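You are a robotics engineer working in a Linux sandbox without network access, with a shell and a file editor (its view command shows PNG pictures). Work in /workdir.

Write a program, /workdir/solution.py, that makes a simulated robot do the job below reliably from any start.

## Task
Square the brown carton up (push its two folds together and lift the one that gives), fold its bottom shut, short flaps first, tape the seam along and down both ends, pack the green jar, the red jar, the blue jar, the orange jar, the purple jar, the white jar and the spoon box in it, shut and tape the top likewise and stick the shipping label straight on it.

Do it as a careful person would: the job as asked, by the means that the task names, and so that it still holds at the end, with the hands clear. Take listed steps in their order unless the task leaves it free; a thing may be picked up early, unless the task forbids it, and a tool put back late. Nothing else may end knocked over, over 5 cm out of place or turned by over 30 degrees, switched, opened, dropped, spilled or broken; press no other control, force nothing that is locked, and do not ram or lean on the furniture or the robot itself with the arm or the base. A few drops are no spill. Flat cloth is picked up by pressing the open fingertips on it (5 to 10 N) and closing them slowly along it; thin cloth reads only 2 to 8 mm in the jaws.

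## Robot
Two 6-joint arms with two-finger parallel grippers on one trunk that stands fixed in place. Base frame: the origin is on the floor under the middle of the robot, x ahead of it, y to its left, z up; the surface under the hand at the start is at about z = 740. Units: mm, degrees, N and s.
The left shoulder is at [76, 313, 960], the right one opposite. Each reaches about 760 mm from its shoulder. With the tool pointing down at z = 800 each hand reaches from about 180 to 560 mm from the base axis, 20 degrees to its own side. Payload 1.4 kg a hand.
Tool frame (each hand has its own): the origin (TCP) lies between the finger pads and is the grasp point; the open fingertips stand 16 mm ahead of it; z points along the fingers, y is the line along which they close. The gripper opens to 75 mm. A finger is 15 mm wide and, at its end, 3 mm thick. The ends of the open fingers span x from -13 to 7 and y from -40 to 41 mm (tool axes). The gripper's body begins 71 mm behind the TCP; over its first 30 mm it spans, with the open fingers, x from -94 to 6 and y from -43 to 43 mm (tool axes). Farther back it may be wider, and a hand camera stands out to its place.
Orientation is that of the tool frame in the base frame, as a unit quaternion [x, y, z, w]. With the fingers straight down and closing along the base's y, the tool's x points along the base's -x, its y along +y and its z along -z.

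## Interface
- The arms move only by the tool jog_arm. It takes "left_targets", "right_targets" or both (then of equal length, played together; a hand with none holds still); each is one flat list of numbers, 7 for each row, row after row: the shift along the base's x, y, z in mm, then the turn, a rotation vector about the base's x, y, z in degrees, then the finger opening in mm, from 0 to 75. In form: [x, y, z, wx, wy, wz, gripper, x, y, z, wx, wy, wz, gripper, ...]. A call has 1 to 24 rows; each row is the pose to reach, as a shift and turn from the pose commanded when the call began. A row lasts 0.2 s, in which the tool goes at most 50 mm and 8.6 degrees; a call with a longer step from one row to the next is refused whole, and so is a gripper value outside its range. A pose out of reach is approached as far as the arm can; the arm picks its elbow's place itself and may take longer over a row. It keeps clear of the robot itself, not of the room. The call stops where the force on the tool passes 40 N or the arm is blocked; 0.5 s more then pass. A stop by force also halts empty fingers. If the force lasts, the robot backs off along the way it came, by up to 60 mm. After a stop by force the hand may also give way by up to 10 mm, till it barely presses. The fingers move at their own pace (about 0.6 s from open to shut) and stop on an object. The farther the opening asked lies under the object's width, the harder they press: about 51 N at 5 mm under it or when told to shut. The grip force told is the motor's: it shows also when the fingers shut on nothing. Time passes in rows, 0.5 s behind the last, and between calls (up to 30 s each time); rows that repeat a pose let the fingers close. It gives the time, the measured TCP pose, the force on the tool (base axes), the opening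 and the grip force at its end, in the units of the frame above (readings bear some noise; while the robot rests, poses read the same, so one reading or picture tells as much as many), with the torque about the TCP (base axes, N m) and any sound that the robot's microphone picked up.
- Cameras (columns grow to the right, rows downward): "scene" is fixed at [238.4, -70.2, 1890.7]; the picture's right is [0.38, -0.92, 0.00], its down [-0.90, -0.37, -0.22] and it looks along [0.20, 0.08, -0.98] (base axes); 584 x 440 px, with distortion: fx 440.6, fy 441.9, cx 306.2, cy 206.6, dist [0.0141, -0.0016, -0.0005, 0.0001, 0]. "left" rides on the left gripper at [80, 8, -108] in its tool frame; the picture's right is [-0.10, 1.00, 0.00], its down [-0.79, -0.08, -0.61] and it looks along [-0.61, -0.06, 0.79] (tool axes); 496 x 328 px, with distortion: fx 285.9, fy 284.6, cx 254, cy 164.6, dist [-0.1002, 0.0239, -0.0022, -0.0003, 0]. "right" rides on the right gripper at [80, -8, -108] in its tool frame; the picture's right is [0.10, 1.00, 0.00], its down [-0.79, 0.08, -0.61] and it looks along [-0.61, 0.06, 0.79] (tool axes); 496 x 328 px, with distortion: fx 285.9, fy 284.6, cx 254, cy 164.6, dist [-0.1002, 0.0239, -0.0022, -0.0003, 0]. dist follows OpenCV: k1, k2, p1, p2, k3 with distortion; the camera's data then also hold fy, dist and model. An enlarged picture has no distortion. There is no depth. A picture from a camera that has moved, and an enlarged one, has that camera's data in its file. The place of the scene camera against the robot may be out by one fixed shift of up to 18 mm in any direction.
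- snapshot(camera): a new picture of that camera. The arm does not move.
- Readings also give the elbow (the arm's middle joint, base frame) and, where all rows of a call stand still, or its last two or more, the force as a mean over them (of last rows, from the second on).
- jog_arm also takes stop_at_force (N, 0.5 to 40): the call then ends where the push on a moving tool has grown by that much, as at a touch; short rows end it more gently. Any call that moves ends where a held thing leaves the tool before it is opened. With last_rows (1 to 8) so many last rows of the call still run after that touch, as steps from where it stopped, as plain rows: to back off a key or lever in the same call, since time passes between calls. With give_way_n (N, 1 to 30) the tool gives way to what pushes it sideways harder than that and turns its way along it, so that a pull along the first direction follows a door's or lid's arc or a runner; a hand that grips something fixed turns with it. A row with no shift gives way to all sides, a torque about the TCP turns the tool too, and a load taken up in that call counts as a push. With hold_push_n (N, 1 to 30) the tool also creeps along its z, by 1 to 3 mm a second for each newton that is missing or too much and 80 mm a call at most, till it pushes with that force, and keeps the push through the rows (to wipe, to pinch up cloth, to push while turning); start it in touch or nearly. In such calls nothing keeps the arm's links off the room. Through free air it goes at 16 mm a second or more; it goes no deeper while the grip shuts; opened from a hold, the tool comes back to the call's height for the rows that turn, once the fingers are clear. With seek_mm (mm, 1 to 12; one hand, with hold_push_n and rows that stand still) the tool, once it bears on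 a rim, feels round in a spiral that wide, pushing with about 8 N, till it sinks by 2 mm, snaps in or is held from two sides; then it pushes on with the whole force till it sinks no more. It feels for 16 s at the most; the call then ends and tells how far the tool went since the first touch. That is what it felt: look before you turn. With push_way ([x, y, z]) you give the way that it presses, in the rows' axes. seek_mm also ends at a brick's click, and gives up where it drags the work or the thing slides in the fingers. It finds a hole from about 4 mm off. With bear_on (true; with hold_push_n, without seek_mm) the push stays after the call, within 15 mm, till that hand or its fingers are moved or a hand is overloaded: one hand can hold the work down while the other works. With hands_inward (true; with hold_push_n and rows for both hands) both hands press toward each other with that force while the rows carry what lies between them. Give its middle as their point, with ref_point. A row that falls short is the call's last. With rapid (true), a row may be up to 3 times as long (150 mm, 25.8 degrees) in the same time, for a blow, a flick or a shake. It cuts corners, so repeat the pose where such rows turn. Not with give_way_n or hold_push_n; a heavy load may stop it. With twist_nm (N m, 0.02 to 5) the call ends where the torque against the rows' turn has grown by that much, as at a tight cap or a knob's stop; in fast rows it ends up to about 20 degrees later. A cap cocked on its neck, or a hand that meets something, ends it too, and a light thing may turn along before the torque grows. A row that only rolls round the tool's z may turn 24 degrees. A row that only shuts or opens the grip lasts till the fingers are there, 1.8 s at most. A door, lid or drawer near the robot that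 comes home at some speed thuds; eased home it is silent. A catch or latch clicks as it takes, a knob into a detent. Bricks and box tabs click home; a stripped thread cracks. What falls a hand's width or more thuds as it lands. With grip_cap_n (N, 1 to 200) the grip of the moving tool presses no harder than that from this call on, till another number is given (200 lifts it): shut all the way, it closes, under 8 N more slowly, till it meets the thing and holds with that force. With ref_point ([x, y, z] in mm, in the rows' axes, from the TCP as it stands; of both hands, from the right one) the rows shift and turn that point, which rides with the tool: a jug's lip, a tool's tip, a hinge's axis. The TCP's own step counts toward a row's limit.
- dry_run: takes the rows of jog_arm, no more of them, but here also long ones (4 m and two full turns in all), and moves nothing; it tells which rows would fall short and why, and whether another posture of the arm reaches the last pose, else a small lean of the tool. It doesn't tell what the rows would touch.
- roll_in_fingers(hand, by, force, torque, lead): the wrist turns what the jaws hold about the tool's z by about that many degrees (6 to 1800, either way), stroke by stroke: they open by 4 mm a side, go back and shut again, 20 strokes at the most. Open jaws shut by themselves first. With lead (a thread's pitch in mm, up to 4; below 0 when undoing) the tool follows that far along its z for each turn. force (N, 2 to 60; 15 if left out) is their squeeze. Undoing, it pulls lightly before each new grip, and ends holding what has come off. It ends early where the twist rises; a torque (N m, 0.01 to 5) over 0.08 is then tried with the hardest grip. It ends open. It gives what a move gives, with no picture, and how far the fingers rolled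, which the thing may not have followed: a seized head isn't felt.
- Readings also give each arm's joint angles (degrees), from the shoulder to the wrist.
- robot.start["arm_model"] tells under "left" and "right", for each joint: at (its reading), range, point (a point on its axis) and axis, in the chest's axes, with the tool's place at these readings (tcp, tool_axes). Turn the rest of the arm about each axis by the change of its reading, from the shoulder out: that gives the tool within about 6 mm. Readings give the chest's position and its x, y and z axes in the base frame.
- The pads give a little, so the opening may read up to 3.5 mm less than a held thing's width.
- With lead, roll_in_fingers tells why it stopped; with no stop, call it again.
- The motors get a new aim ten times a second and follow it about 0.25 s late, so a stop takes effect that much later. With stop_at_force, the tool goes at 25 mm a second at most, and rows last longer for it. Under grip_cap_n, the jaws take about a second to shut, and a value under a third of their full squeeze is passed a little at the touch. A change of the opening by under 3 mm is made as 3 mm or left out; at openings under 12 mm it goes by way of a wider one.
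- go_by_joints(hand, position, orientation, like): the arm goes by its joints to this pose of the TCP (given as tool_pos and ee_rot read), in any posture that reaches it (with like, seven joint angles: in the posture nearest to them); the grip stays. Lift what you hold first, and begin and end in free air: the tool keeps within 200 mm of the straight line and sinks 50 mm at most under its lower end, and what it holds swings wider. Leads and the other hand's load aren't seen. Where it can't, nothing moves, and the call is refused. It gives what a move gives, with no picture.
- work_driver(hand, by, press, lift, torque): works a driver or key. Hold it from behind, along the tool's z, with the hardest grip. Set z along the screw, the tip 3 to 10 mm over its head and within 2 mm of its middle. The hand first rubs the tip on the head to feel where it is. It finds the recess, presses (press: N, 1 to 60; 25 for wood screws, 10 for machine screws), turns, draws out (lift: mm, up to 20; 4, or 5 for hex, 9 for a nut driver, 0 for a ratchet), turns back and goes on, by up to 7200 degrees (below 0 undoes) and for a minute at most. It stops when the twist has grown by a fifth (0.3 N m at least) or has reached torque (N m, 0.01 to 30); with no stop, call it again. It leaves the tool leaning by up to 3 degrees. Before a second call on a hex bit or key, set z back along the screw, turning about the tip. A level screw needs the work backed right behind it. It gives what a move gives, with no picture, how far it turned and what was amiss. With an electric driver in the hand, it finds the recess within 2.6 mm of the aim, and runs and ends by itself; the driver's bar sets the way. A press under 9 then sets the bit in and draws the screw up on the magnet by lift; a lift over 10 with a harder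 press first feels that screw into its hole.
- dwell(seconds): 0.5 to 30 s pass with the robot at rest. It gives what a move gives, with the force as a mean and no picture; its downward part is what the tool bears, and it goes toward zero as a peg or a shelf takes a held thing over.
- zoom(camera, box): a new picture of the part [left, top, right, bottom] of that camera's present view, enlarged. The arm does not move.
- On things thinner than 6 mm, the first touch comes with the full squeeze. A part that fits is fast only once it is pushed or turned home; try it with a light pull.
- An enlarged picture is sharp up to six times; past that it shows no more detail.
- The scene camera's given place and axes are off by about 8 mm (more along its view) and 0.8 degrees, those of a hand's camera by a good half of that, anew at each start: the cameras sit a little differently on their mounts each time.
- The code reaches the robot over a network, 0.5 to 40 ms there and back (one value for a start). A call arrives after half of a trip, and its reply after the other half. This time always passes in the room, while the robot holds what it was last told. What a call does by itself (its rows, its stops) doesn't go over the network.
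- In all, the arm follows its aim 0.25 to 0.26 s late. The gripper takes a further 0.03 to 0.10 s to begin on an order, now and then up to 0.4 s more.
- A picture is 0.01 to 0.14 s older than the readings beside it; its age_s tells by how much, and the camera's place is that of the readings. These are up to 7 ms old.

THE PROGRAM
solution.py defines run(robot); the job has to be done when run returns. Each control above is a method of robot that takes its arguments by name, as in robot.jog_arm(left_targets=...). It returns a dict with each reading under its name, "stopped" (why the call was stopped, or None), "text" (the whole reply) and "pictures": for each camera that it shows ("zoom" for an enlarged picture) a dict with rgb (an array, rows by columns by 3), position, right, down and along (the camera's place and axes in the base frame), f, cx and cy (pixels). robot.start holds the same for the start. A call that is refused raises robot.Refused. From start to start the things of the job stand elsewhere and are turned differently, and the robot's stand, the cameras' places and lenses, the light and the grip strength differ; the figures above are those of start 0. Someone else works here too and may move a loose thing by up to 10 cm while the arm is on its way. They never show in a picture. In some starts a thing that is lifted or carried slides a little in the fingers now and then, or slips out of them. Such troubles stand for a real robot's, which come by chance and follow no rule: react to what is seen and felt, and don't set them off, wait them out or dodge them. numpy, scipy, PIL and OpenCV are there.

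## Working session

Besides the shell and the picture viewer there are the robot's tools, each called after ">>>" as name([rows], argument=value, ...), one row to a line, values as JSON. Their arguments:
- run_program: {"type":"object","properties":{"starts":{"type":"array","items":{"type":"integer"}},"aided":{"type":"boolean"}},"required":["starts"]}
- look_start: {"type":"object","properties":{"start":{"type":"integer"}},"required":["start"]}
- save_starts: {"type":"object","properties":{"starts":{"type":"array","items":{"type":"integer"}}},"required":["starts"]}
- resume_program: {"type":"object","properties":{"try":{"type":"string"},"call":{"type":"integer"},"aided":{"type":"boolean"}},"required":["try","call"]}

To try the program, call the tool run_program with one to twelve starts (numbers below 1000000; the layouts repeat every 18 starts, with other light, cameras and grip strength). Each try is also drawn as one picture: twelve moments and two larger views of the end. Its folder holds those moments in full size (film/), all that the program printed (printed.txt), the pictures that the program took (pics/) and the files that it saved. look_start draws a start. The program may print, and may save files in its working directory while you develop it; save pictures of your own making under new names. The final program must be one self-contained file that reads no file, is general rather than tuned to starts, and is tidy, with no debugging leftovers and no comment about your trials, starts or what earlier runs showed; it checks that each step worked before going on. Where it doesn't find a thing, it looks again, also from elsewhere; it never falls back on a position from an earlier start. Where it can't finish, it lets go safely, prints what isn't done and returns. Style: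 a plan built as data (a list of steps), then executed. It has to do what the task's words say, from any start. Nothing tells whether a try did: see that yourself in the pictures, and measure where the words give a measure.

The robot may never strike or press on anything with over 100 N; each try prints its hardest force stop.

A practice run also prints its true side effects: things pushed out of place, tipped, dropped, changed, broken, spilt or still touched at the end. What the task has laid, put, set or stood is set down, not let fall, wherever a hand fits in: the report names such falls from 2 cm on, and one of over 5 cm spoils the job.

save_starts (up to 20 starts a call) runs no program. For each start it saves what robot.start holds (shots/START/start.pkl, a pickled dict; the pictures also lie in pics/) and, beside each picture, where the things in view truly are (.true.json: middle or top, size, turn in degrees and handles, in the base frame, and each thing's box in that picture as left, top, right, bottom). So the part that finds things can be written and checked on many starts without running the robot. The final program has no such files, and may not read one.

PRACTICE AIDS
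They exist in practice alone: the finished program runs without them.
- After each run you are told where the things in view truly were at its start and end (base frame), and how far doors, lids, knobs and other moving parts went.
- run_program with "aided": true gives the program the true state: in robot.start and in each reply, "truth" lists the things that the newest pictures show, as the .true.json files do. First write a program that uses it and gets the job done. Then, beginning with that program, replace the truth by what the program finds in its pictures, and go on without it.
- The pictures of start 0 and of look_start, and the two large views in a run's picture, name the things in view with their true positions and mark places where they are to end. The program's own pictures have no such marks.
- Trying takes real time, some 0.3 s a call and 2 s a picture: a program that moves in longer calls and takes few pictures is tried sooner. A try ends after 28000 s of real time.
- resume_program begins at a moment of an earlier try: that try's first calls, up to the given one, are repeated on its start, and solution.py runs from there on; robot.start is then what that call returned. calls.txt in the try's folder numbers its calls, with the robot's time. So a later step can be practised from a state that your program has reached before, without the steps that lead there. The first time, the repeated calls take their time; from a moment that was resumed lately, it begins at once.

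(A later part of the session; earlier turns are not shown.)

```bash
cd /workdir; cat src/a_geometry.py src/b_arm.py
```

```text
"""Square, fold, tape, pack and label a shipping carton with two soft-jointed arms.

Lengths are in mm, angles in degrees, forces in N. A pose is a 4 x 4 matrix in the base frame;
most functions also take whole arrays of poses, so that many ways of doing a step can be
compared at once.
"""
import itertools
import re
from collections import namedtuple

import cv2
import numpy as np
from scipy import ndimage, sparse, spatial
from scipy.optimize import least_squares
from scipy.spatial.transform import Rotation


class Trouble(Exception):
    """A step could not be done, or did not have its effect."""


def expect(holds, otherwise):
    if not holds:
        raise Trouble(otherwise)


# ---------------------------------------------------------------------------------------------
# Geometry
# ---------------------------------------------------------------------------------------------

X, Y, Z = np.eye(3)
DOWN = np.diag([-1.0, 1.0, -1.0, 1.0])
TABLE = 740.0


def vec(*parts):
    return np.stack(np.broadcast_arrays(*parts), -1).astype(float)


def sin(angle):
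    return np.sin(np.radians(angle))


def cos(angle):
    return np.cos(np.radians(angle))


def atan2(y, x):
    return np.degrees(np.arctan2(y, x))


def wrap(angle, period=360):
    return (angle + period / 2) % period - period / 2


def norm(v):
    return np.linalg.norm(v, axis=-1)


def unit(v):
    return np.asarray(v, float) / norm(v)[..., None]


def shift(*parts):
    """A pure shift, from a vector or from its three parts."""
    offset = vec(*parts) if len(parts) == 3 else np.asarray(parts[0], float)
    pose = np.broadcast_to(np.eye(4), offset.shape[:-1] + (4, 4)).copy()
    pose[..., :3, 3] = offset
    return pose


def rot(axis, angle):
    """A pure turn about a unit axis."""
    cross = np.zeros((4, 4))
    cross[:3, :3] = np.cross(np.eye(3), axis)
    angle = np.asarray(angle, float)[..., None, None]
    return np.eye(4) + sin(angle) * cross + (1 - cos(angle)) * (cross @ cross)


def twist(numbers):
    """The pose given by a shift and a rotation vector."""
    numbers = np.asarray(numbers, float)
    pose = shift(numbers[..., :3])
    pose[..., :3, :3] = Rotation.from_rotvec(numbers[..., 3:6], degrees=True).as_matrix()
    return pose


def turn_between(a, b):
    """The rotation vector, in base axes, that takes pose a to pose b."""
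    turn = b[..., :3, :3] @ np.swapaxes(a[..., :3, :3], -1, -2)
    return Rotation.from_matrix(turn).as_rotvec(degrees=True)


def blend(a, b, share):
    """The poses at these shares of the straight way from a to b."""
    share = np.asarray(share, float)[..., None]
    pose = twist(np.concatenate([share * np.zeros(3), share * turn_between(a, b)], -1)) @ a
    pose[..., :3, 3] = place(a) + share * (place(b) - place(a))
    return pose


def inv(pose):
    back = np.zeros_like(pose)
    back[..., :3, :3] = np.swapaxes(pose[..., :3, :3], -1, -2)
    back[..., :3, 3] = -np.einsum('...ij,...j->...i', back[..., :3, :3], place(pose))
    back[..., 3, 3] = 1
    return back


def place(pose):
    return pose[..., :3, 3]


def heading(pose):
    return atan2(pose[..., 1, 0], pose[..., 0, 0])


def along(pose, direction):
    return np.einsum('...ij,...j->...i', pose[..., :3, :3], np.asarray(direction, float))


def at(pose, point):
    return along(pose, point) + place(pose)


def on_table(x, y, yaw=0):
    return shift(x, y, TABLE) @ rot(Z, yaw)


def choices(**ranges):
    """All combinations of the named values, as one column of shape (n, 1) for each name."""
    columns = np.array(list(itertools.product(*ranges.values())), float).T[..., None]
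    return namedtuple('Choices', ranges)(*columns)


Solid = namedtuple('Solid', 'pose half rounding', defaults=(0,))


def block(pose, low, high):
    """The solid between two corners given in this frame."""
    low, high = np.asarray(low, float), np.asarray(high, float)
    return Solid(pose @ shift((low + high) / 2), np.abs(high - low) / 2)


def drum(pose, radius, height):
    """An upright cylinder standing on the origin of this frame."""
    return Solid(pose @ shift(0, 0, height / 2), vec(radius, radius, height / 2), radius)


def distance(solid, points):
    """Signed distances of points (..., n, 3) from a solid."""
    local = (points - place(solid.pose)[..., None, :]) @ solid.pose[..., :3, :3]
    x, y, z = np.moveaxis(np.abs(local) - solid.half + solid.rounding * (X + Y), -1, 0)
    side = np.hypot(np.maximum(x, 0), np.maximum(y, 0)) + np.minimum(np.maximum(x, y), 0)
    side -= solid.rounding
    return np.hypot(np.maximum(side, 0), np.maximum(z, 0)) + np.minimum(np.maximum(side, z), 0)


def gap(balls, solids):
    """The least room between balls (..., n, 4: centre and radius) and the solids."""
    least = np.full(balls.shape[:-2], 999.0)
    for solid in solids:
        least = np.minimum(least, (distance(solid, balls[..., :3]) - balls[..., 3]).min(-1))
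    return least


def gap_between(a, b):
    """The least room between two sets of balls."""
    apart = norm(a[..., :, None, :3] - b[..., None, :, :3])
    return (apart - a[..., :, None, 3] - b[..., None, :, 3]).min((-1, -2))


def carried(pose, balls):
    """Balls given in a frame, in the base frame."""
    centres = balls[..., :3] @ np.swapaxes(pose[..., :3, :3], -1, -2) + place(pose)[..., None, :]
    return np.concatenate([centres, np.broadcast_to(balls[..., 3:], centres.shape[:-1] + (1,))], -1)


# ---------------------------------------------------------------------------------------------
# The arms: kinematics and shape
# ---------------------------------------------------------------------------------------------

HANDS = ('left', 'right')
OTHER = {'left': 'right', 'right': 'left'}
SIDE = {'left': -1, 'right': 1}
BASE = {hand: vec(60, -300 * side, 960) for hand, side in SIDE.items()}
JOINT_LOW = vec(-148, -88, 2, -88, 2, -118)
JOINT_HIGH = vec(173, 118, 175, 88, 178, 118)
STIFFNESS = vec(300, 330, 250, 12, 12, 10) * 1000
UPPER_ARM, FOREARM, WRIST, WRIST_TO_TCP = 264, vec(-60, 0, 245), 74, vec(44, 0, 166.3)
LINK_WEIGHTS = ((1, 14.4, (0, 0, 132)), (2, 9.6, (-30, 0, 122)), (3, 4.6, (0, 0, 37)),
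                (4, 3.9, (0, 0, 20)), (5, 6.9, (5, 0, 80)))
FLEX_PER_NM = vec(0, 0.05, 0.07, 0.3, 0.3, 0)
PLAY = vec(0, 0, 0, 0.1, 0.1, 0.2)
TIP = 16
FINGER_PROFILE = ((1.5, 3, -6), (12, 5.6, -15), (23, 8, -25), (36, 12.5, -36), (48, 17, -47),
                  (60, 21, -66), (71, 24, -93))


def joint_axes(hand):
    side = SIDE[hand]
    return np.array([side * Z, Y, Y, Y, side * X, side * Z])


def link_frames(hand, joints):
    """The frames of the six links, each with its origin on its joint."""
    angles = np.moveaxis(joints - vec(0, 0, 0, 0, 90, 0), -1, 0)
    offsets = (BASE[hand], 20 * X, UPPER_ARM * Z, FOREARM, WRIST * Z, 0 * Z)
    frames, frame = [], np.eye(4)
    for offset, axis, angle in zip(offsets, joint_axes(hand), angles):
        frame = frame @ shift(offset) @ rot(axis, angle)
        frames.append(frame)
    return frames


def forward(hand, joints):
    return link_frames(hand, joints)[5] @ shift(WRIST_TO_TCP)


def inverse(hand, pose):
    """The joint angles for a pose; the elbow angle is negative where it is too far away."""
    wrist = at(pose, -WRIST_TO_TCP) - BASE[hand]
    swing = atan2(wrist[..., 1], wrist[..., 0])
    local = rot(Z, -swing) @ pose
    lean = np.degrees(np.arcsin(np.clip(-local[..., 1, 2], -1, 1)))
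    slope = wrap(atan2(local[..., 0, 2], local[..., 2, 2]) - 120) + 120
    roll = heading(rot(X, -lean) @ rot(Y, -slope) @ local)
    out = np.hypot(wrist[..., 0], wrist[..., 1]) - 20 - WRIST * sin(slope)
    up = wrist[..., 2] - WRIST * cos(slope)
    lower, crank = norm(FOREARM), atan2(-FOREARM[0], FOREARM[2])
    cosine = (out ** 2 + up ** 2 - UPPER_ARM ** 2 - lower ** 2) / (2 * UPPER_ARM * lower)
    bend = np.degrees(np.arccos(np.clip(cosine, -1, 1)))
    shoulder = atan2(out, up) - atan2(lower * sin(bend), UPPER_ARM + lower * cos(bend))
    elbow = np.where(cosine < 1, bend + crank, -100 * cosine)
    side = SIDE[hand]
    return vec(side * swing, shoulder, elbow, slope - shoulder - elbow, 90 + side * lean, side * roll)


def joint_room(joints):
    """Degrees left before the nearest joint limit; a nearly straight elbow counts as one."""
    room = np.minimum(joints - JOINT_LOW, JOINT_HIGH - joints)
    return np.minimum(room.min(-1), (joints[..., 2] - 22) / 2)


def joint_torques(hand, frames, point, force, link=5):
    """What a force at a point of this link does to each joint, in N mm."""
    torques = [(along(frame, axis) * np.cross(point - place(frame), force)).sum(-1) * (n <= link)
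               for n, (frame, axis) in enumerate(zip(frames, joint_axes(hand)))]
    return vec(*torques)


def flex(hand, joints):
    """How far the arm's own weight bends the joints beyond their readings."""
    frames = link_frames(hand, joints)
    torque = sum(joint_torques(hand, frames, at(frames[link], middle), -weight * Z, link)
                 for link, weight, middle in LINK_WEIGHTS) / 1000
    return FLEX_PER_NM * torque + PLAY * np.tanh(torque / 0.1)


def finger_shape():
    """Balls that fill one finger, its inner face at y = 0; the first two are its tip."""
    return np.array([(x, thick / 2, TIP - depth, thick / 2)
                     for depth, thick, back in FINGER_PROFILE
                     for x in np.linspace(7 - thick / 2, back + thick / 2, 2 + int(depth ** 0.5 / 2.4))])


def finger_edges():
    """Points along the four edges of one finger."""
    depths, thick, back = np.array(FINGER_PROFILE).T
    return np.array([(x, y, TIP - depth) for depth in range(0, 72, 4)
                     for x in (7, np.interp(depth, depths, back)) for y in (0, np.interp(depth, depths, thick))])


FINGER, FINGER_EDGES = finger_shape(), finger_edges()
HAND_BODY = np.array(
    [(x, y, -80, 14) for x in (-81, -56, -31, -6) for y in (-29, 0, 29)]
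    + [(x, y, z, 2) for x in (-93, 6) for y in (-41, 41) for z in (-72, -90)]
    + [(-44, 0, z, 29) for z in (-110, -145, -180)] + [(-85, 0, -104, 14)]
    + [(x, 0, -127, 8) for x in (0, 20, 40, 60)] + [(90, 0, -125, 24)], float)
LINK_SHAPES = {1: np.array([(0, 0, z, 42) for z in (90, 180, 264)], float),
               2: np.array([(-60, 0, z, 42) for z in (10, 70, 130, 190, 245)], float),
               3: np.array([(-40, 0, 30, 38), (-65, 0, 74, 40)], float)}


def finger_balls(opening, first=0):
    """Both fingers in the tool frame, from ball number `first` on."""
    one = FINGER[first:] + np.asarray(opening, float)[..., None, None] * vec(0, 0.5, 0, 0)
    return np.concatenate([one, one * vec(1, -1, 1, 1)], -2)


def body_balls(hand, joints):
    """The arm and the hand without its fingers."""
    frames = link_frames(hand, joints)
    parts = [carried(frames[link], shape) for link, shape in LINK_SHAPES.items()]
    return np.concatenate(parts + [carried(frames[5] @ shift(WRIST_TO_TCP), HAND_BODY)], -2)


def arm_balls(hand, pose, opening):
    fingers = carried(pose, finger_balls(opening))
    return np.concatenate([body_balls(hand, inverse(hand, pose)), fingers], -2)
```

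```bash
cd /workdir; cat src/c_motion.py
```

```text
# ---------------------------------------------------------------------------------------------
# Moving the arms. Aims are true poses; the errors of the readings and the give of the soft
# joints under a load or a wanted push are made up for in the commands.
# ---------------------------------------------------------------------------------------------

Aim = namedtuple('Aim', 'pose opening force', defaults=(None, (0, 0, 0)))
Option = namedtuple('Option', 'merit number way opening')
Load = namedtuple('Load', 'weight middle balls')
NO_LOAD = Load(0, 0 * Z, np.zeros((0, 4)))
ROWS_PER_CALL, ROW_SHIFT, ROW_TURN = 24, 48, 8.3
HOME = vec(-10, -5, 95, 70, 90, 0)
TRUNK = [block(np.eye(4), (-200, -490, 780), (156, 490, 856)), drum(shift(-80, 0, 850), 68, 1000)]
MOUNTS = [drum(shift(base - 110 * Z), 56, 162) for base in BASE.values()]


JOINTS, CAMERA, FOOT = slice(0, 6), slice(6, 12), slice(12, 15)


def true_pose(hand, joints, errors):
    """Where the tool is at these readings, given the errors of the joints, the camera and the arm's foot."""
    return shift(errors[..., FOOT]) @ forward(hand, joints + errors[..., JOINTS] + flex(hand, joints))


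class Arm:
    """One arm: what it reads, what it was told, and how its readings err."""

    def __init__(self, hand, reply):
        self.hand, self.errors, self.load, self.contact = hand, np.zeros(15), NO_LOAD, TIP * Z
        self.read(reply)
        self.opening, self.mount = self.width, inv(self.reading) @ camera_pose(reply['pictures'][hand])
        self.accept()

    def read(self, reply):
        self.joints = np.delete(np.array(reply[self.hand + '_joint angles'], float), 2)
        self.reading = shift(reply[self.hand + '_tool_pos'])
        self.reading[:3, :3] = Rotation.from_quat(reply[self.hand + '_ee_rot']).as_matrix()
        self.width = reply[self.hand + '_width']

    def accept(self):
        """After a stop the robot takes the measured pose as the commanded one."""
        self.command, self.aim, self.force = self.reading, self.pose, np.zeros(3)

    @property
    def pose(self):
        rounding = place(self.reading) - place(forward(self.hand, self.joints))
        return shift(rounding) @ true_pose(self.hand, self.joints, self.errors)

    def joints_for(self, pose):
        return inverse(self.hand, shift(-self.errors[FOOT]) @ pose) - self.errors[JOINTS]

    def pose_for(self, joints):
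        return shift(self.errors[FOOT]) @ forward(self.hand, joints + self.errors[JOINTS])

    def lead(self, joints, force):
        """How far the command must lead the joints to bear the load and push with this force."""
        frames = link_frames(self.hand, joints)
        tool = frames[5] @ shift(WRIST_TO_TCP)
        torque = (joint_torques(self.hand, frames, at(tool, self.contact), force)
                  + joint_torques(self.hand, frames, at(tool, self.load.middle), self.load.weight * Z))
        return np.degrees(torque / STIFFNESS)

    def command_for(self, pose, force):
        joints = self.joints_for(pose)
        joints = joints - flex(self.hand, joints)
        joints = joints + self.lead(joints, force)
        if (joints < JOINT_LOW).any() or (joints > JOINT_HIGH).any():
            raise Trouble(f'the {self.hand} arm cannot reach')
        return forward(self.hand, joints)

    def push(self):
        """The force that the contact point exerts, from how far the joints trail the command."""
        idle = self.lead(self.joints, np.zeros(3))
        trail = inverse(self.hand, self.command) - self.joints - idle
        return np.linalg.lstsq((self.lead(self.joints, np.eye(3)) - idle).T, trail, rcond=None)[0]

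    def trunk_room(self, joints):
        """The room from the trunk as the robot itself reckons it, by its readings."""
        return gap(arm_balls(self.hand, forward(self.hand, joints), 75)[..., 3:, :], TRUNK + MOUNTS) - 14

    def balls(self, pose=None, opening=None):
        pose = self.aim if pose is None else pose
        own = arm_balls(self.hand, pose, self.opening if opening is None else opening)
        return np.concatenate([own, carried(pose, self.load.balls)], -2)


class Cell:
    """The robot in its room."""

    def __init__(self, robot):
        self.robot = robot
        self.arms = {hand: Arm(hand, robot.start) for hand in HANDS}
        self.things = {'table': [block(np.eye(4), (-300, -1500, 600), (1500, 1500, TABLE))], 'robot': TRUNK}

    def call(self, control, **arguments):
        reply = getattr(self.robot, control)(**arguments)
        if 'left_joint angles' in reply:
            for arm in self.arms.values():
                arm.read(reply)
        return reply

    def set_box(self, pose=None, upper=None, lower=None):
        self.box = self.box if pose is None else pose
        self.upper, self.lower = upper or self.upper, lower or self.lower
        self.things['carton'] = box_solids(self.box, self.upper, self.lower)

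    def set_item(self, name, pose):
        self.items[name], self.things[name] = pose, item_solids(name, pose)

    def bare(self, points):
        return (points[..., 0] > 240) & (points[..., 1] < 330)

    def solids(self, *without):
        return [solid for name, parts in self.things.items() if name not in without for solid in parts]

    def move(self, speed=30, hold=0, stop_at_force=None, **ways):
        """Takes each named hand through its aims, in step with the other, at `speed` mm a row.

        Tells whether a touch ended the move; any other stop is trouble.
        """
        ways = {hand: [way] if isinstance(way, Aim) else list(way) for hand, way in ways.items()}
        now = {hand: Aim(self.arms[hand].aim, self.arms[hand].opening, self.arms[hand].force)
               for hand in ways}
        rows = []
        for aims in zip(*ways.values()):
            goal = {hand: Aim(now[hand].pose if aim.pose is None else aim.pose,
                              now[hand].opening if aim.opening is None else aim.opening,
                              np.asarray(aim.force, float)) for hand, aim in zip(ways, aims)}
            count = max(max(norm(place(goal[hand].pose) - place(now[hand].pose)) / speed,
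                            norm(turn_between(now[hand].pose, goal[hand].pose)) / min(7.5, speed / 3),
                            norm(goal[hand].force - now[hand].force) / 4, 1) for hand in ways)
            for share in np.linspace(0, 1, int(count + 0.99) + 1)[1:]:
                rows.append({hand: Aim(blend(now[hand].pose, goal[hand].pose, share), goal[hand].opening,
                                       now[hand].force + share * (goal[hand].force - now[hand].force))
                             for hand in ways})
            now = goal
        return self.play(rows + rows[-1:] * hold, stop_at_force)

    def play(self, rows, stop_at_force=None):
        """Sends rows of aims to the robot, adding rows wherever a step would be too long."""
        hands = list(rows[0])
        commands, last = [], {hand: self.arms[hand].command for hand in hands}
        for row in rows:
            goal = {hand: self.arms[hand].command_for(aim.pose, aim.force) for hand, aim in row.items()}
            count = max(max(norm(place(goal[hand]) - place(last[hand])) / ROW_SHIFT,
                            norm(turn_between(last[hand], goal[hand])) / ROW_TURN) for hand in hands)
            commands += [(row, {hand: blend(last[hand], goal[hand], share) for hand in hands})
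                         for share in np.linspace(0, 1, int(count) + 2)[1:]]
            last = goal
        options = {'stop_at_force': stop_at_force} if stop_at_force else {}
        for first in range(0, len(commands), ROWS_PER_CALL):
            part = commands[first:first + ROWS_PER_CALL]
            for hand in hands:
                start = self.arms[hand].command
                options[hand + '_targets'] = [
                    float(number) for row, poses in part for number in
                    (*place(poses[hand] - start), *turn_between(start, poses[hand]), row[hand].opening)]
            reply = self.call('jog_arm', **options)
            row, poses = part[-1]
            for hand in hands:
                arm = self.arms[hand]
                (arm.aim, arm.opening, arm.force), arm.command = row[hand], poses[hand]
            if reply['stopped'] or re.search('commanded pose is now|out of reach', reply['text']):
                for hand in hands:
                    self.arms[hand].accept()
                if stop_at_force and 'limit' not in str(reply['stopped']):
                    return True
                raise Trouble(reply['stopped'] or 'an arm fell short of its aim')
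        return False

    def felt(self, hand):
        """The mean force that a resting hand exerts on its surroundings, less what it carries."""
        reply = self.call('dwell', seconds=0.6)
        return -np.array(reply[hand + '_mean force']) - self.arms[hand].load.weight * Z

    def press(self, hand, direction, force, most=20):
        """Creeps on in this direction until the hand presses with the force; tells how far it went."""
        arm, gone = self.arms[hand], 0
        while gone < most and (missing := force - self.felt(hand) @ direction) > 0:
            step = np.clip(missing / 3, 0.7, 2)
            gone += step
            self.move(**{hand: Aim(shift(step * direction) @ arm.aim, None, arm.force)})
        return gone

    def grip(self, hand, opening):
        arm = self.arms[hand]
        self.move(hold=3, **{hand: Aim(None, opening, arm.force)})
        return arm.width

    def room(self, hand, poses, opening, without=(), touched=(), pushed=()):
        """Joint room (degrees) and free room (mm) of ways (n, k, 4, 4) for one hand.

        Things named in `without` are left out. The fingertips may reach the solids in `touched`,
        the whole fingers those in `pushed`.
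        """
        arm = self.arms[hand]
        joints = arm.joints_for(poses)
        joint = joint_room(joints).min(-1)
        free, good = np.full(len(poses), -99.0), joint > 0
        poses, opening = poses[good], np.broadcast_to(opening, poses.shape[:2])[good]
        body = np.concatenate([body_balls(hand, inverse(hand, poses)), carried(poses, arm.load.balls)], -2)
        solids = self.solids('table', *without)
        near = list(touched) + self.things['table']
        free[good] = np.min([gap(body, [*solids, *near, *pushed]), gap(carried(poses, finger_balls(opening)), solids),
                             3 * gap(carried(poses, finger_balls(opening, 6)), near),
                             arm.trunk_room(joints[good])], 0).min(-1)
        return joint, free

    def options(self, hand, poses, opening, cost=0, **scene):
        """The feasible ones of several ways (n, k, 4, 4) for one hand, the best first."""
        merits = merit(*self.room(hand, poses, opening, **scene)) - np.ravel(cost)
        opening = np.broadcast_to(opening, poses.shape[:2])
        return [Option(merits[n], n, poses[n], opening[n])
                for n in np.argsort(-merits)[:40] if np.isfinite(merits[n])]

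    def pair(self, left=None, right=None):
        """The best options for two hands that keep apart, and their merit; a hand with none stands still."""
        options = {hand: given if given is not None else
                   [Option(2.3, 0, self.arms[hand].aim[None], self.arms[hand].opening)]
                   for hand, given in zip(HANDS, (left, right))}
        balls = {hand: [self.arms[hand].balls(option.way, option.opening) for option in options[hand]]
                 for hand in HANDS}
        sums = sorted(((weakest(a.merit, b.merit), i, j) for i, a in enumerate(options['left'])
                       for j, b in enumerate(options['right'])), reverse=True)
        record, picks = -np.inf, None
        for total, i, j in sums[:600]:
            if total <= record:
                break
            apart = gap_between(balls['left'][i], balls['right'][j]).min()
            if apart > 6 and (score := total - max(0, 0.7 - apart / 35)) > record:
                record, picks = score, {'left': options['left'][i], 'right': options['right'][j]}
        return record, picks

    def choose(self, hand, poses, opening, cost=0, **scene):
        """The best of several ways for one hand, with the other standing still."""
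        return best(self.pair(**{hand: self.options(hand, poses, opening, cost, **scene)}))[hand]

    def travel(self, hand, pose, opening=None, without=()):
        """Takes a hand to a pose by a way that keeps clear of everything known."""
        arm = self.arms[hand]
        opening = arm.opening if opening is None else opening
        solids, other = self.solids(*without), self.arms[OTHER[hand]].balls()

        def clearance(joints):
            balls = arm.balls(arm.pose_for(joints), max(opening, arm.opening))
            return np.min([gap(balls, solids), gap_between(balls, other) - 10, arm.trunk_room(joints)], 0)

        ends = np.array([arm.aim, pose])
        raised = shift(0, 0, vec(0, 50, 110, 190))[:, None] @ ends
        nodes = arm.joints_for(raised.reshape(-1, 4, 4))
        spread = np.random.default_rng(0).normal(0, 25, (90, 6))
        nodes = np.vstack([nodes, HOME, (nodes[0] + nodes[1] + HOME) / 3 + spread,
                           nodes[:2].repeat(15, 0) + spread[:30] / 2])
        nodes = nodes[(joint_room(nodes) > 4) | (np.arange(len(nodes)) < 2)]
        for wanted in (30, 15, 5):
            corners = find_way(nodes, clearance, wanted)
            if corners is not None:
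                break
        else:
            raise Trouble(f'no free way for the {hand} arm')
        rows = []
        for a, b in zip(corners, corners[1:]):
            poses = arm.pose_for(np.linspace(a, b, 20))
            count = max(norm(np.diff(place(poses), axis=0)).max() / (25 if arm.load.weight else 40),
                        norm(turn_between(poses[:-1], poses[1:])).max() / 7.5) * 19
            poses = arm.pose_for(np.linspace(a, b, int(count) + 2)[1:])
            rows += [{hand: Aim(step, opening, np.zeros(3))} for step in (*poses, poses[-1])]
        self.play(rows)

    def go_home(self, *hands):
        for hand in hands:
            self.travel(hand, self.arms[hand].pose_for(HOME))


def find_way(nodes, clearance, wanted):
    """The shortest chain of joint-space nodes from node 0 to node 1 that has enough room.

    Near the two ends, which may lie close to things, the room only has to grow steadily.
    """
    weights = vec(1, 1, 1, 0.5, 0.5, 0.3)
    lengths = norm((nodes[:, None] - nodes) * weights) + 10
    at_ends, checked = clearance(nodes[:2]) - 3, set()
    for _ in range(150):
        total, before = sparse.csgraph.dijkstra(lengths, indices=1, return_predecessors=True)
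        if not np.isfinite(total[0]):
            return None
        chain = [0]
        while chain[-1] != 1:
            chain.append(before[chain[-1]])
        for a, b in zip(chain, chain[1:]):
            if (a, b) in checked:
                continue
            steps = np.linspace(nodes[a], nodes[b], int(lengths[a, b] / 1.5))
            from_ends = norm((steps[:, None] - nodes[:2]) * weights)
            if (clearance(steps) < np.minimum(wanted, (at_ends + from_ends).min(-1))).any():
                lengths[a, b] = lengths[b, a] = np.inf
                break
            checked.add((a, b))
        else:
            return nodes[chain]
    return None


def merit(joint, free):
    """How good a way with this joint room and free room is; about 2 where both are ample."""
    score = np.minimum(joint / 12, 1) + np.minimum(free / 15, 1)
    score = score + (np.minimum(joint, 30) + np.minimum(free, 40)) / 300
    return np.where((joint > 3) & (free > 0), score, -np.inf)


def weakest(*merits):
    """The merit of several ways that are all needed."""
    return (min(merits) + sum(merits) / len(merits)) / 2


def top(scored):
    """The (merit, plan) pair with the highest merit."""
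    return max(scored, key=lambda entry: entry[0], default=(-np.inf, None))


def best(*scored):
    score, plan = top(scored)
    expect(np.isfinite(score), 'there is no room for the hands')
    return plan
```

```bash
cd /workdir; cat src/d_carton.py src/e_sight.py src/f_calibrate.py
```

```text
# ---------------------------------------------------------------------------------------------
# The carton's shape
# ---------------------------------------------------------------------------------------------

LONG, SHORT, CARD, FLAP = 220, 150, 3.5, 75
LONG_WALL, SHORT_WALL = 91, 84
HALF_FLAT = LONG_WALL / 2 + FLAP
OVERFOLD = 134
CREASE_TORQUE = 1.55
SHORT_FLAPS, LONG_FLAPS = (0, 2), (1, 3)
UPRIGHT, SHUT = (0, 0, 0, 0), (90, 90, 90, 90)


def right_fold(angle):
    """The rising fold of a sleeve that lies on a long wall, whose middle is the origin."""
    return vec(0, -LONG / 2 - SHORT * cos(angle), CARD + SHORT * sin(angle))


def sleeve_solids(base, angle):
    """The four sides, flaps included, of a lying sleeve that is opened by this angle."""
    low, top = base @ shift(0, -LONG / 2, CARD), base @ shift(right_fold(angle))
    across = shift(0, LONG, 0)
    return [block(low, (-HALF_FLAT, 0, -CARD), (HALF_FLAT, LONG, 0)),
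            block(top, (-HALF_FLAT, 0, 0), (HALF_FLAT, LONG, CARD)),
            block(low @ rot(X, -angle), (-HALF_FLAT, -SHORT, -CARD), (HALF_FLAT, 0, 0)),
            block(low @ across @ rot(X, -angle), (-HALF_FLAT, -SHORT, 0), (HALF_FLAT, 0, CARD))]


def hinge(box, side):
    """The frame of an upper flap's crease: x along it, y inward, z along the unfolded flap.

    A box's frame lies in its middle, x along the seam, z up; side 0 is the one at +x.
    """
    out, up = (SHORT, LONG_WALL) if side in LONG_FLAPS else (LONG, SHORT_WALL)
    return box @ rot(Z, 90 * side) @ shift(out / 2, 0, up / 2) @ rot(Z, 90)


def flap_solid(box, side, angle):
    half = (LONG if side in LONG_FLAPS else SHORT) / 2 - CARD
    return block(hinge(box, side) @ rot(X, -np.asarray(angle)), (-half, -CARD, 0), (half, 0, FLAP))


def wall_solid(box, side):
    half, height = (LONG / 2, LONG_WALL) if side in LONG_FLAPS else (SHORT / 2, SHORT_WALL)
    return block(hinge(box, side), (-half, -CARD, -height), (half, 0, 0))


def box_solids(box, upper=UPRIGHT, lower=UPRIGHT):
    return ([flap_solid(box, side, upper[side]) for side in range(4)]
            + [wall_solid(box, side) for side in range(4)]
            + [flap_solid(box @ rot(X, 180), side, lower[side]) for side in range(4)])


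def box_outline(above, below):
    """Small balls along the edges of a box that reaches this far above and below its middle."""
    grid = choices(x=np.linspace(-1, 1, 7), y=np.linspace(-1, 1, 5), z=np.linspace(-1, 1, 7))
    points = np.hstack(grid)
    points = points[(np.abs(points) == 1).sum(-1) >= 2]
    x, y, z = points.T
    return vec(x * (LONG / 2 + CARD), y * (SHORT / 2 + CARD), (above - below + z * (above + below)) / 2, 0)




# ---------------------------------------------------------------------------------------------
# Seeing with the hand cameras
# ---------------------------------------------------------------------------------------------

GRIPPER_PLATE = np.hstack(choices(x=(-94, 7), y=(-70, 70), z=(-67, -80)))


def camera_pose(picture):
    pose = shift(picture['position'])
    pose[:3, :3] = Rotation.from_matrix(np.transpose([picture[axis] for axis in ('right', 'down', 'along')])).as_matrix()
    return pose


class View:
    """One picture of a hand's camera, and where it was taken from."""

    def __init__(self, arm, picture, other_arm):
        self.hand, self.joints, self.other_arm = arm.hand, arm.joints, other_arm
        self.rgb, self.reading = np.asarray(picture['rgb']), camera_pose(picture)
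        self.focus = vec(picture['f'], picture.get('fy', picture['f']))
        self.centre, self.distortion = vec(picture['cx'], picture['cy']), picture.get('dist', [0] * 5)
        self.pose = self.reading
        self.clear = self.beside_gripper(arm)
        self.pose = self.corrected(arm.errors)

    def corrected(self, errors):
        """The camera's true pose, given the errors of its arm."""
        return (true_pose(self.hand, self.joints, errors) @ inv(forward(self.hand, self.joints))
                @ self.reading @ twist(errors[..., CAMERA]))

    def project(self, points):
        """The pixels (column, row) of points; those far out of sight land outside the picture."""
        local = (points - place(self.pose)) @ self.pose[:3, :3]
        depth = np.maximum(local[..., 2], 1)
        x, y = local[..., 0] / depth, local[..., 1] / depth
        k1, k2, p1, p2, k3 = self.distortion
        square = np.minimum(x * x + y * y, 2)
        gain = 1 + square * (k1 + square * (k2 + square * k3))
        pixels = vec(x * gain + 2 * p1 * x * y + p2 * (square + 2 * x * x),
                     y * gain + 2 * p2 * x * y + p1 * (square + 2 * y * y)) * self.focus + self.centre
        return np.where(local[..., 2:] > 1, np.clip(pixels, -999, 1999), -999)

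    def sample(self, image, points):
        """The values of an image of this view at a grid (rows, columns, 3) of points; 0 out of sight."""
        return cv2.remap(image, self.project(points).astype('float32'), None, cv2.INTER_LINEAR)

    def beside_gripper(self, arm):
        """1 where the picture isn't hidden by the camera's own hand."""
        hidden = np.zeros(self.rgb.shape[:2], 'uint8')
        finger = FINGER_EDGES * vec(1, 1.35, 1) + arm.width / 2 * Y
        for part in (finger, finger * vec(1, -1, 1), GRIPPER_PLATE):
            cv2.fillConvexPoly(hidden, cv2.convexHull(self.project(at(arm.reading, part)).astype('int32')), 1)
        hidden[[0, -1]] = hidden[:, [0, -1]] = 0
        return 1 - cv2.dilate(hidden, cv2.getStructuringElement(cv2.MORPH_ELLIPSE, (25, 25))).astype('float32')


def plane_grid(frame, half_x, half_y, step):
    """A grid of points on a frame's x-y plane, laid out as seen from above with x upward."""
    x, y = np.arange(half_x, -half_x - 1e-6, -step), np.arange(half_y, -half_y - 1e-6, -step)
    return at(frame, vec(x[:, None], y, 0))


def camera_ways(cell, hand, target, c):
    """Tool poses (n, 1, 4, 4) that show the target above the fingertips from the directions `c`."""
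    cameras = (shift(target) @ rot(Z, c.azimuth) @ rot(Y, c.slope - 90) @ shift(0, 0, c.distance)
               @ rot(Z, 90 + c.roll) @ rot(X, 180 - 13))
    return cameras @ inv(cell.arms[hand].mount)


def take_view(cell, hand):
    cell.call('dwell', seconds=0.5)
    picture = cell.call('snapshot', camera=hand)['pictures'][hand]
    return View(cell.arms[hand], picture, cell.arms[OTHER[hand]].balls())


# ---------------------------------------------------------------------------------------------
# Finding the errors of both arms' readings, from many views of the carton and the board
# ---------------------------------------------------------------------------------------------

LIKELY_ERRORS = vec(0.7, 0.7, 0.7, 2.5, 2.5, 2.5, 4, 4, 4, 0.4, 0.4, 0.4, 10, 10, 2)
LIKELY_WOBBLE = vec(0.6, 0.6, 0.6, 0.12, 0.12, 0.12)


def plane_features(view, grid):
    """The SIFT features of a view that is rectified onto a plane: pixels, descriptions and places."""
    image = view.sample(cv2.cvtColor(view.rgb, cv2.COLOR_RGB2GRAY), grid)
    mask = cv2.erode((view.sample(view.clear, grid) > 0.99).astype('uint8'), np.ones((9, 9)))
    sift = cv2.SIFT_create(500, contrastThreshold=0.01, enable_precise_upscale=True)
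    marks, descriptions = sift.detectAndCompute(image, mask)
    spots = np.reshape([mark.pt for mark in marks], (-1, 2))
    points = grid[0, 0] + spots @ [grid[0, 1] - grid[0, 0], grid[1, 0] - grid[0, 0]]
    return spots, descriptions, points


def plane_tracks(views, grid):
    """Points of a plane that show in several views: for each sighting its view, its point's number and place."""
    features = [plane_features(view, grid) for view in views]
    firsts = np.cumsum([0] + [len(spots) for spots, _, _ in features])
    links = [(0, 0)]
    for i, j in itertools.combinations(np.flatnonzero(np.diff(firsts) > 10), 2):
        pairs = np.array([(a.queryIdx, a.trainIdx) for a, b in cv2.BFMatcher().knnMatch(features[i][1], features[j][1], 2)
                          if a.distance < 0.8 * b.distance], int).reshape(-1, 2)
        pairs = pairs[norm(features[i][0][pairs[:, 0]] - features[j][0][pairs[:, 1]]) < 140]
        if len(pairs) >= 10:
            _, agree = cv2.findHomography(features[i][0][pairs[:, 0]], features[j][0][pairs[:, 1]], cv2.RANSAC, 1.3)
            if agree is not None and agree.sum() >= 10:
                links += list(pairs[agree.ravel() > 0] + firsts[[i, j]])
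    graph = sparse.coo_matrix((np.ones(len(links)), np.transpose(links)), (firsts[-1] + 1,) * 2)
    point = sparse.csgraph.connected_components(graph, directed=False)[1][:-1]
    view = np.repeat(np.arange(len(views)), np.diff(firsts))
    _, twin, repeats = np.unique(point * len(views) + view, return_inverse=True, return_counts=True)
    good = repeats[twin] == 1
    good &= np.bincount(point, good)[point] >= 3
    return view[good], point[good], np.vstack([points for _, _, points in features])[good]


def blocks(values, columns):
    """A sparse matrix with one of these blocks in each row of blocks."""
    return sparse.bsr_matrix((values, columns, np.arange(len(values) + 1)))


def adjust(views, view, point, rays, points):
    """Bundle adjustment: the arms' errors that bring the rays together, and where the rays meet."""
    likely = np.r_[np.tile(LIKELY_ERRORS, 2), np.tile(LIKELY_WOBBLE, len(views))]
    numbers, nudges = np.zeros(len(likely)), np.vstack([0 * likely, 0.01 * np.eye(len(likely))])
    for tolerance in np.maximum(0.5, 40 * 0.6 ** np.arange(13)):
        left, right, *wobbles = np.split((numbers + nudges) * likely, np.r_[15, 30:len(likely):6], 1)
        cameras, *nudged = np.stack([one.corrected(left if one.hand == 'left' else right) @ twist(wobble)
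                                     for one, wobble in zip(views, wobbles)], 1)
        effects = np.array([np.c_[place(poses - cameras), np.radians(turn_between(cameras, poses))].ravel()
                            for poses in nudged]).T / 0.01
        ways, lines = along(cameras[view], rays), points[point] - place(cameras)[view]
        misses = unit(lines) - ways
        weights = 286 / 0.4 / np.hypot(1, 286 * norm(misses) / tolerance)[:, None, None]
        by_shift = (np.eye(3) - ways[:, :, None] * ways[:, None]) / norm(lines)[:, None, None]
        by_camera = blocks(weights * np.concatenate([-by_shift, np.cross(np.eye(3), ways[:, None])], 2), view)
        by_point, errors = blocks(weights * by_shift, point), (weights[:, 0] * misses).ravel()
        spread = blocks(np.linalg.inv((by_point.T @ by_point).data + 1e-6 * np.eye(3)), np.arange(len(points)))
        link, seen = by_camera.T @ by_point, effects[:by_camera.shape[1]]
        curvature = (by_camera.T @ by_camera - link @ spread @ link.T).toarray()
        slope = by_camera.T @ errors - link @ (spread @ (by_point.T @ errors))
        step = -np.linalg.solve(seen.T @ curvature @ seen + np.eye(len(likely)), seen.T @ slope + numbers)
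        numbers = numbers + step
        points = points - (spread @ (by_point.T @ errors + link.T @ (seen @ step))).reshape(-1, 3)
    return (numbers * likely)[:30].reshape(2, -1), points, 286 * norm(misses), (numbers * likely)[30:].reshape(-1, 6)


def match_up(views, grids):
    """The sightings (view, point, ray) of points on several planes; the points' rough places and planes."""
    tracks = [plane_tracks(views, grid) for grid in grids]
    view, point, places = (np.concatenate(parts) for parts in zip(*tracks))
    plane = np.repeat(np.arange(len(grids)), [len(track[0]) for track in tracks])
    _, first, point = np.unique(point * len(grids) + plane, return_index=True, return_inverse=True)
    rays = unit(at(inv(np.array([one.pose for one in views]))[view], places))
    return view, point, rays, places[first], plane[first]
```

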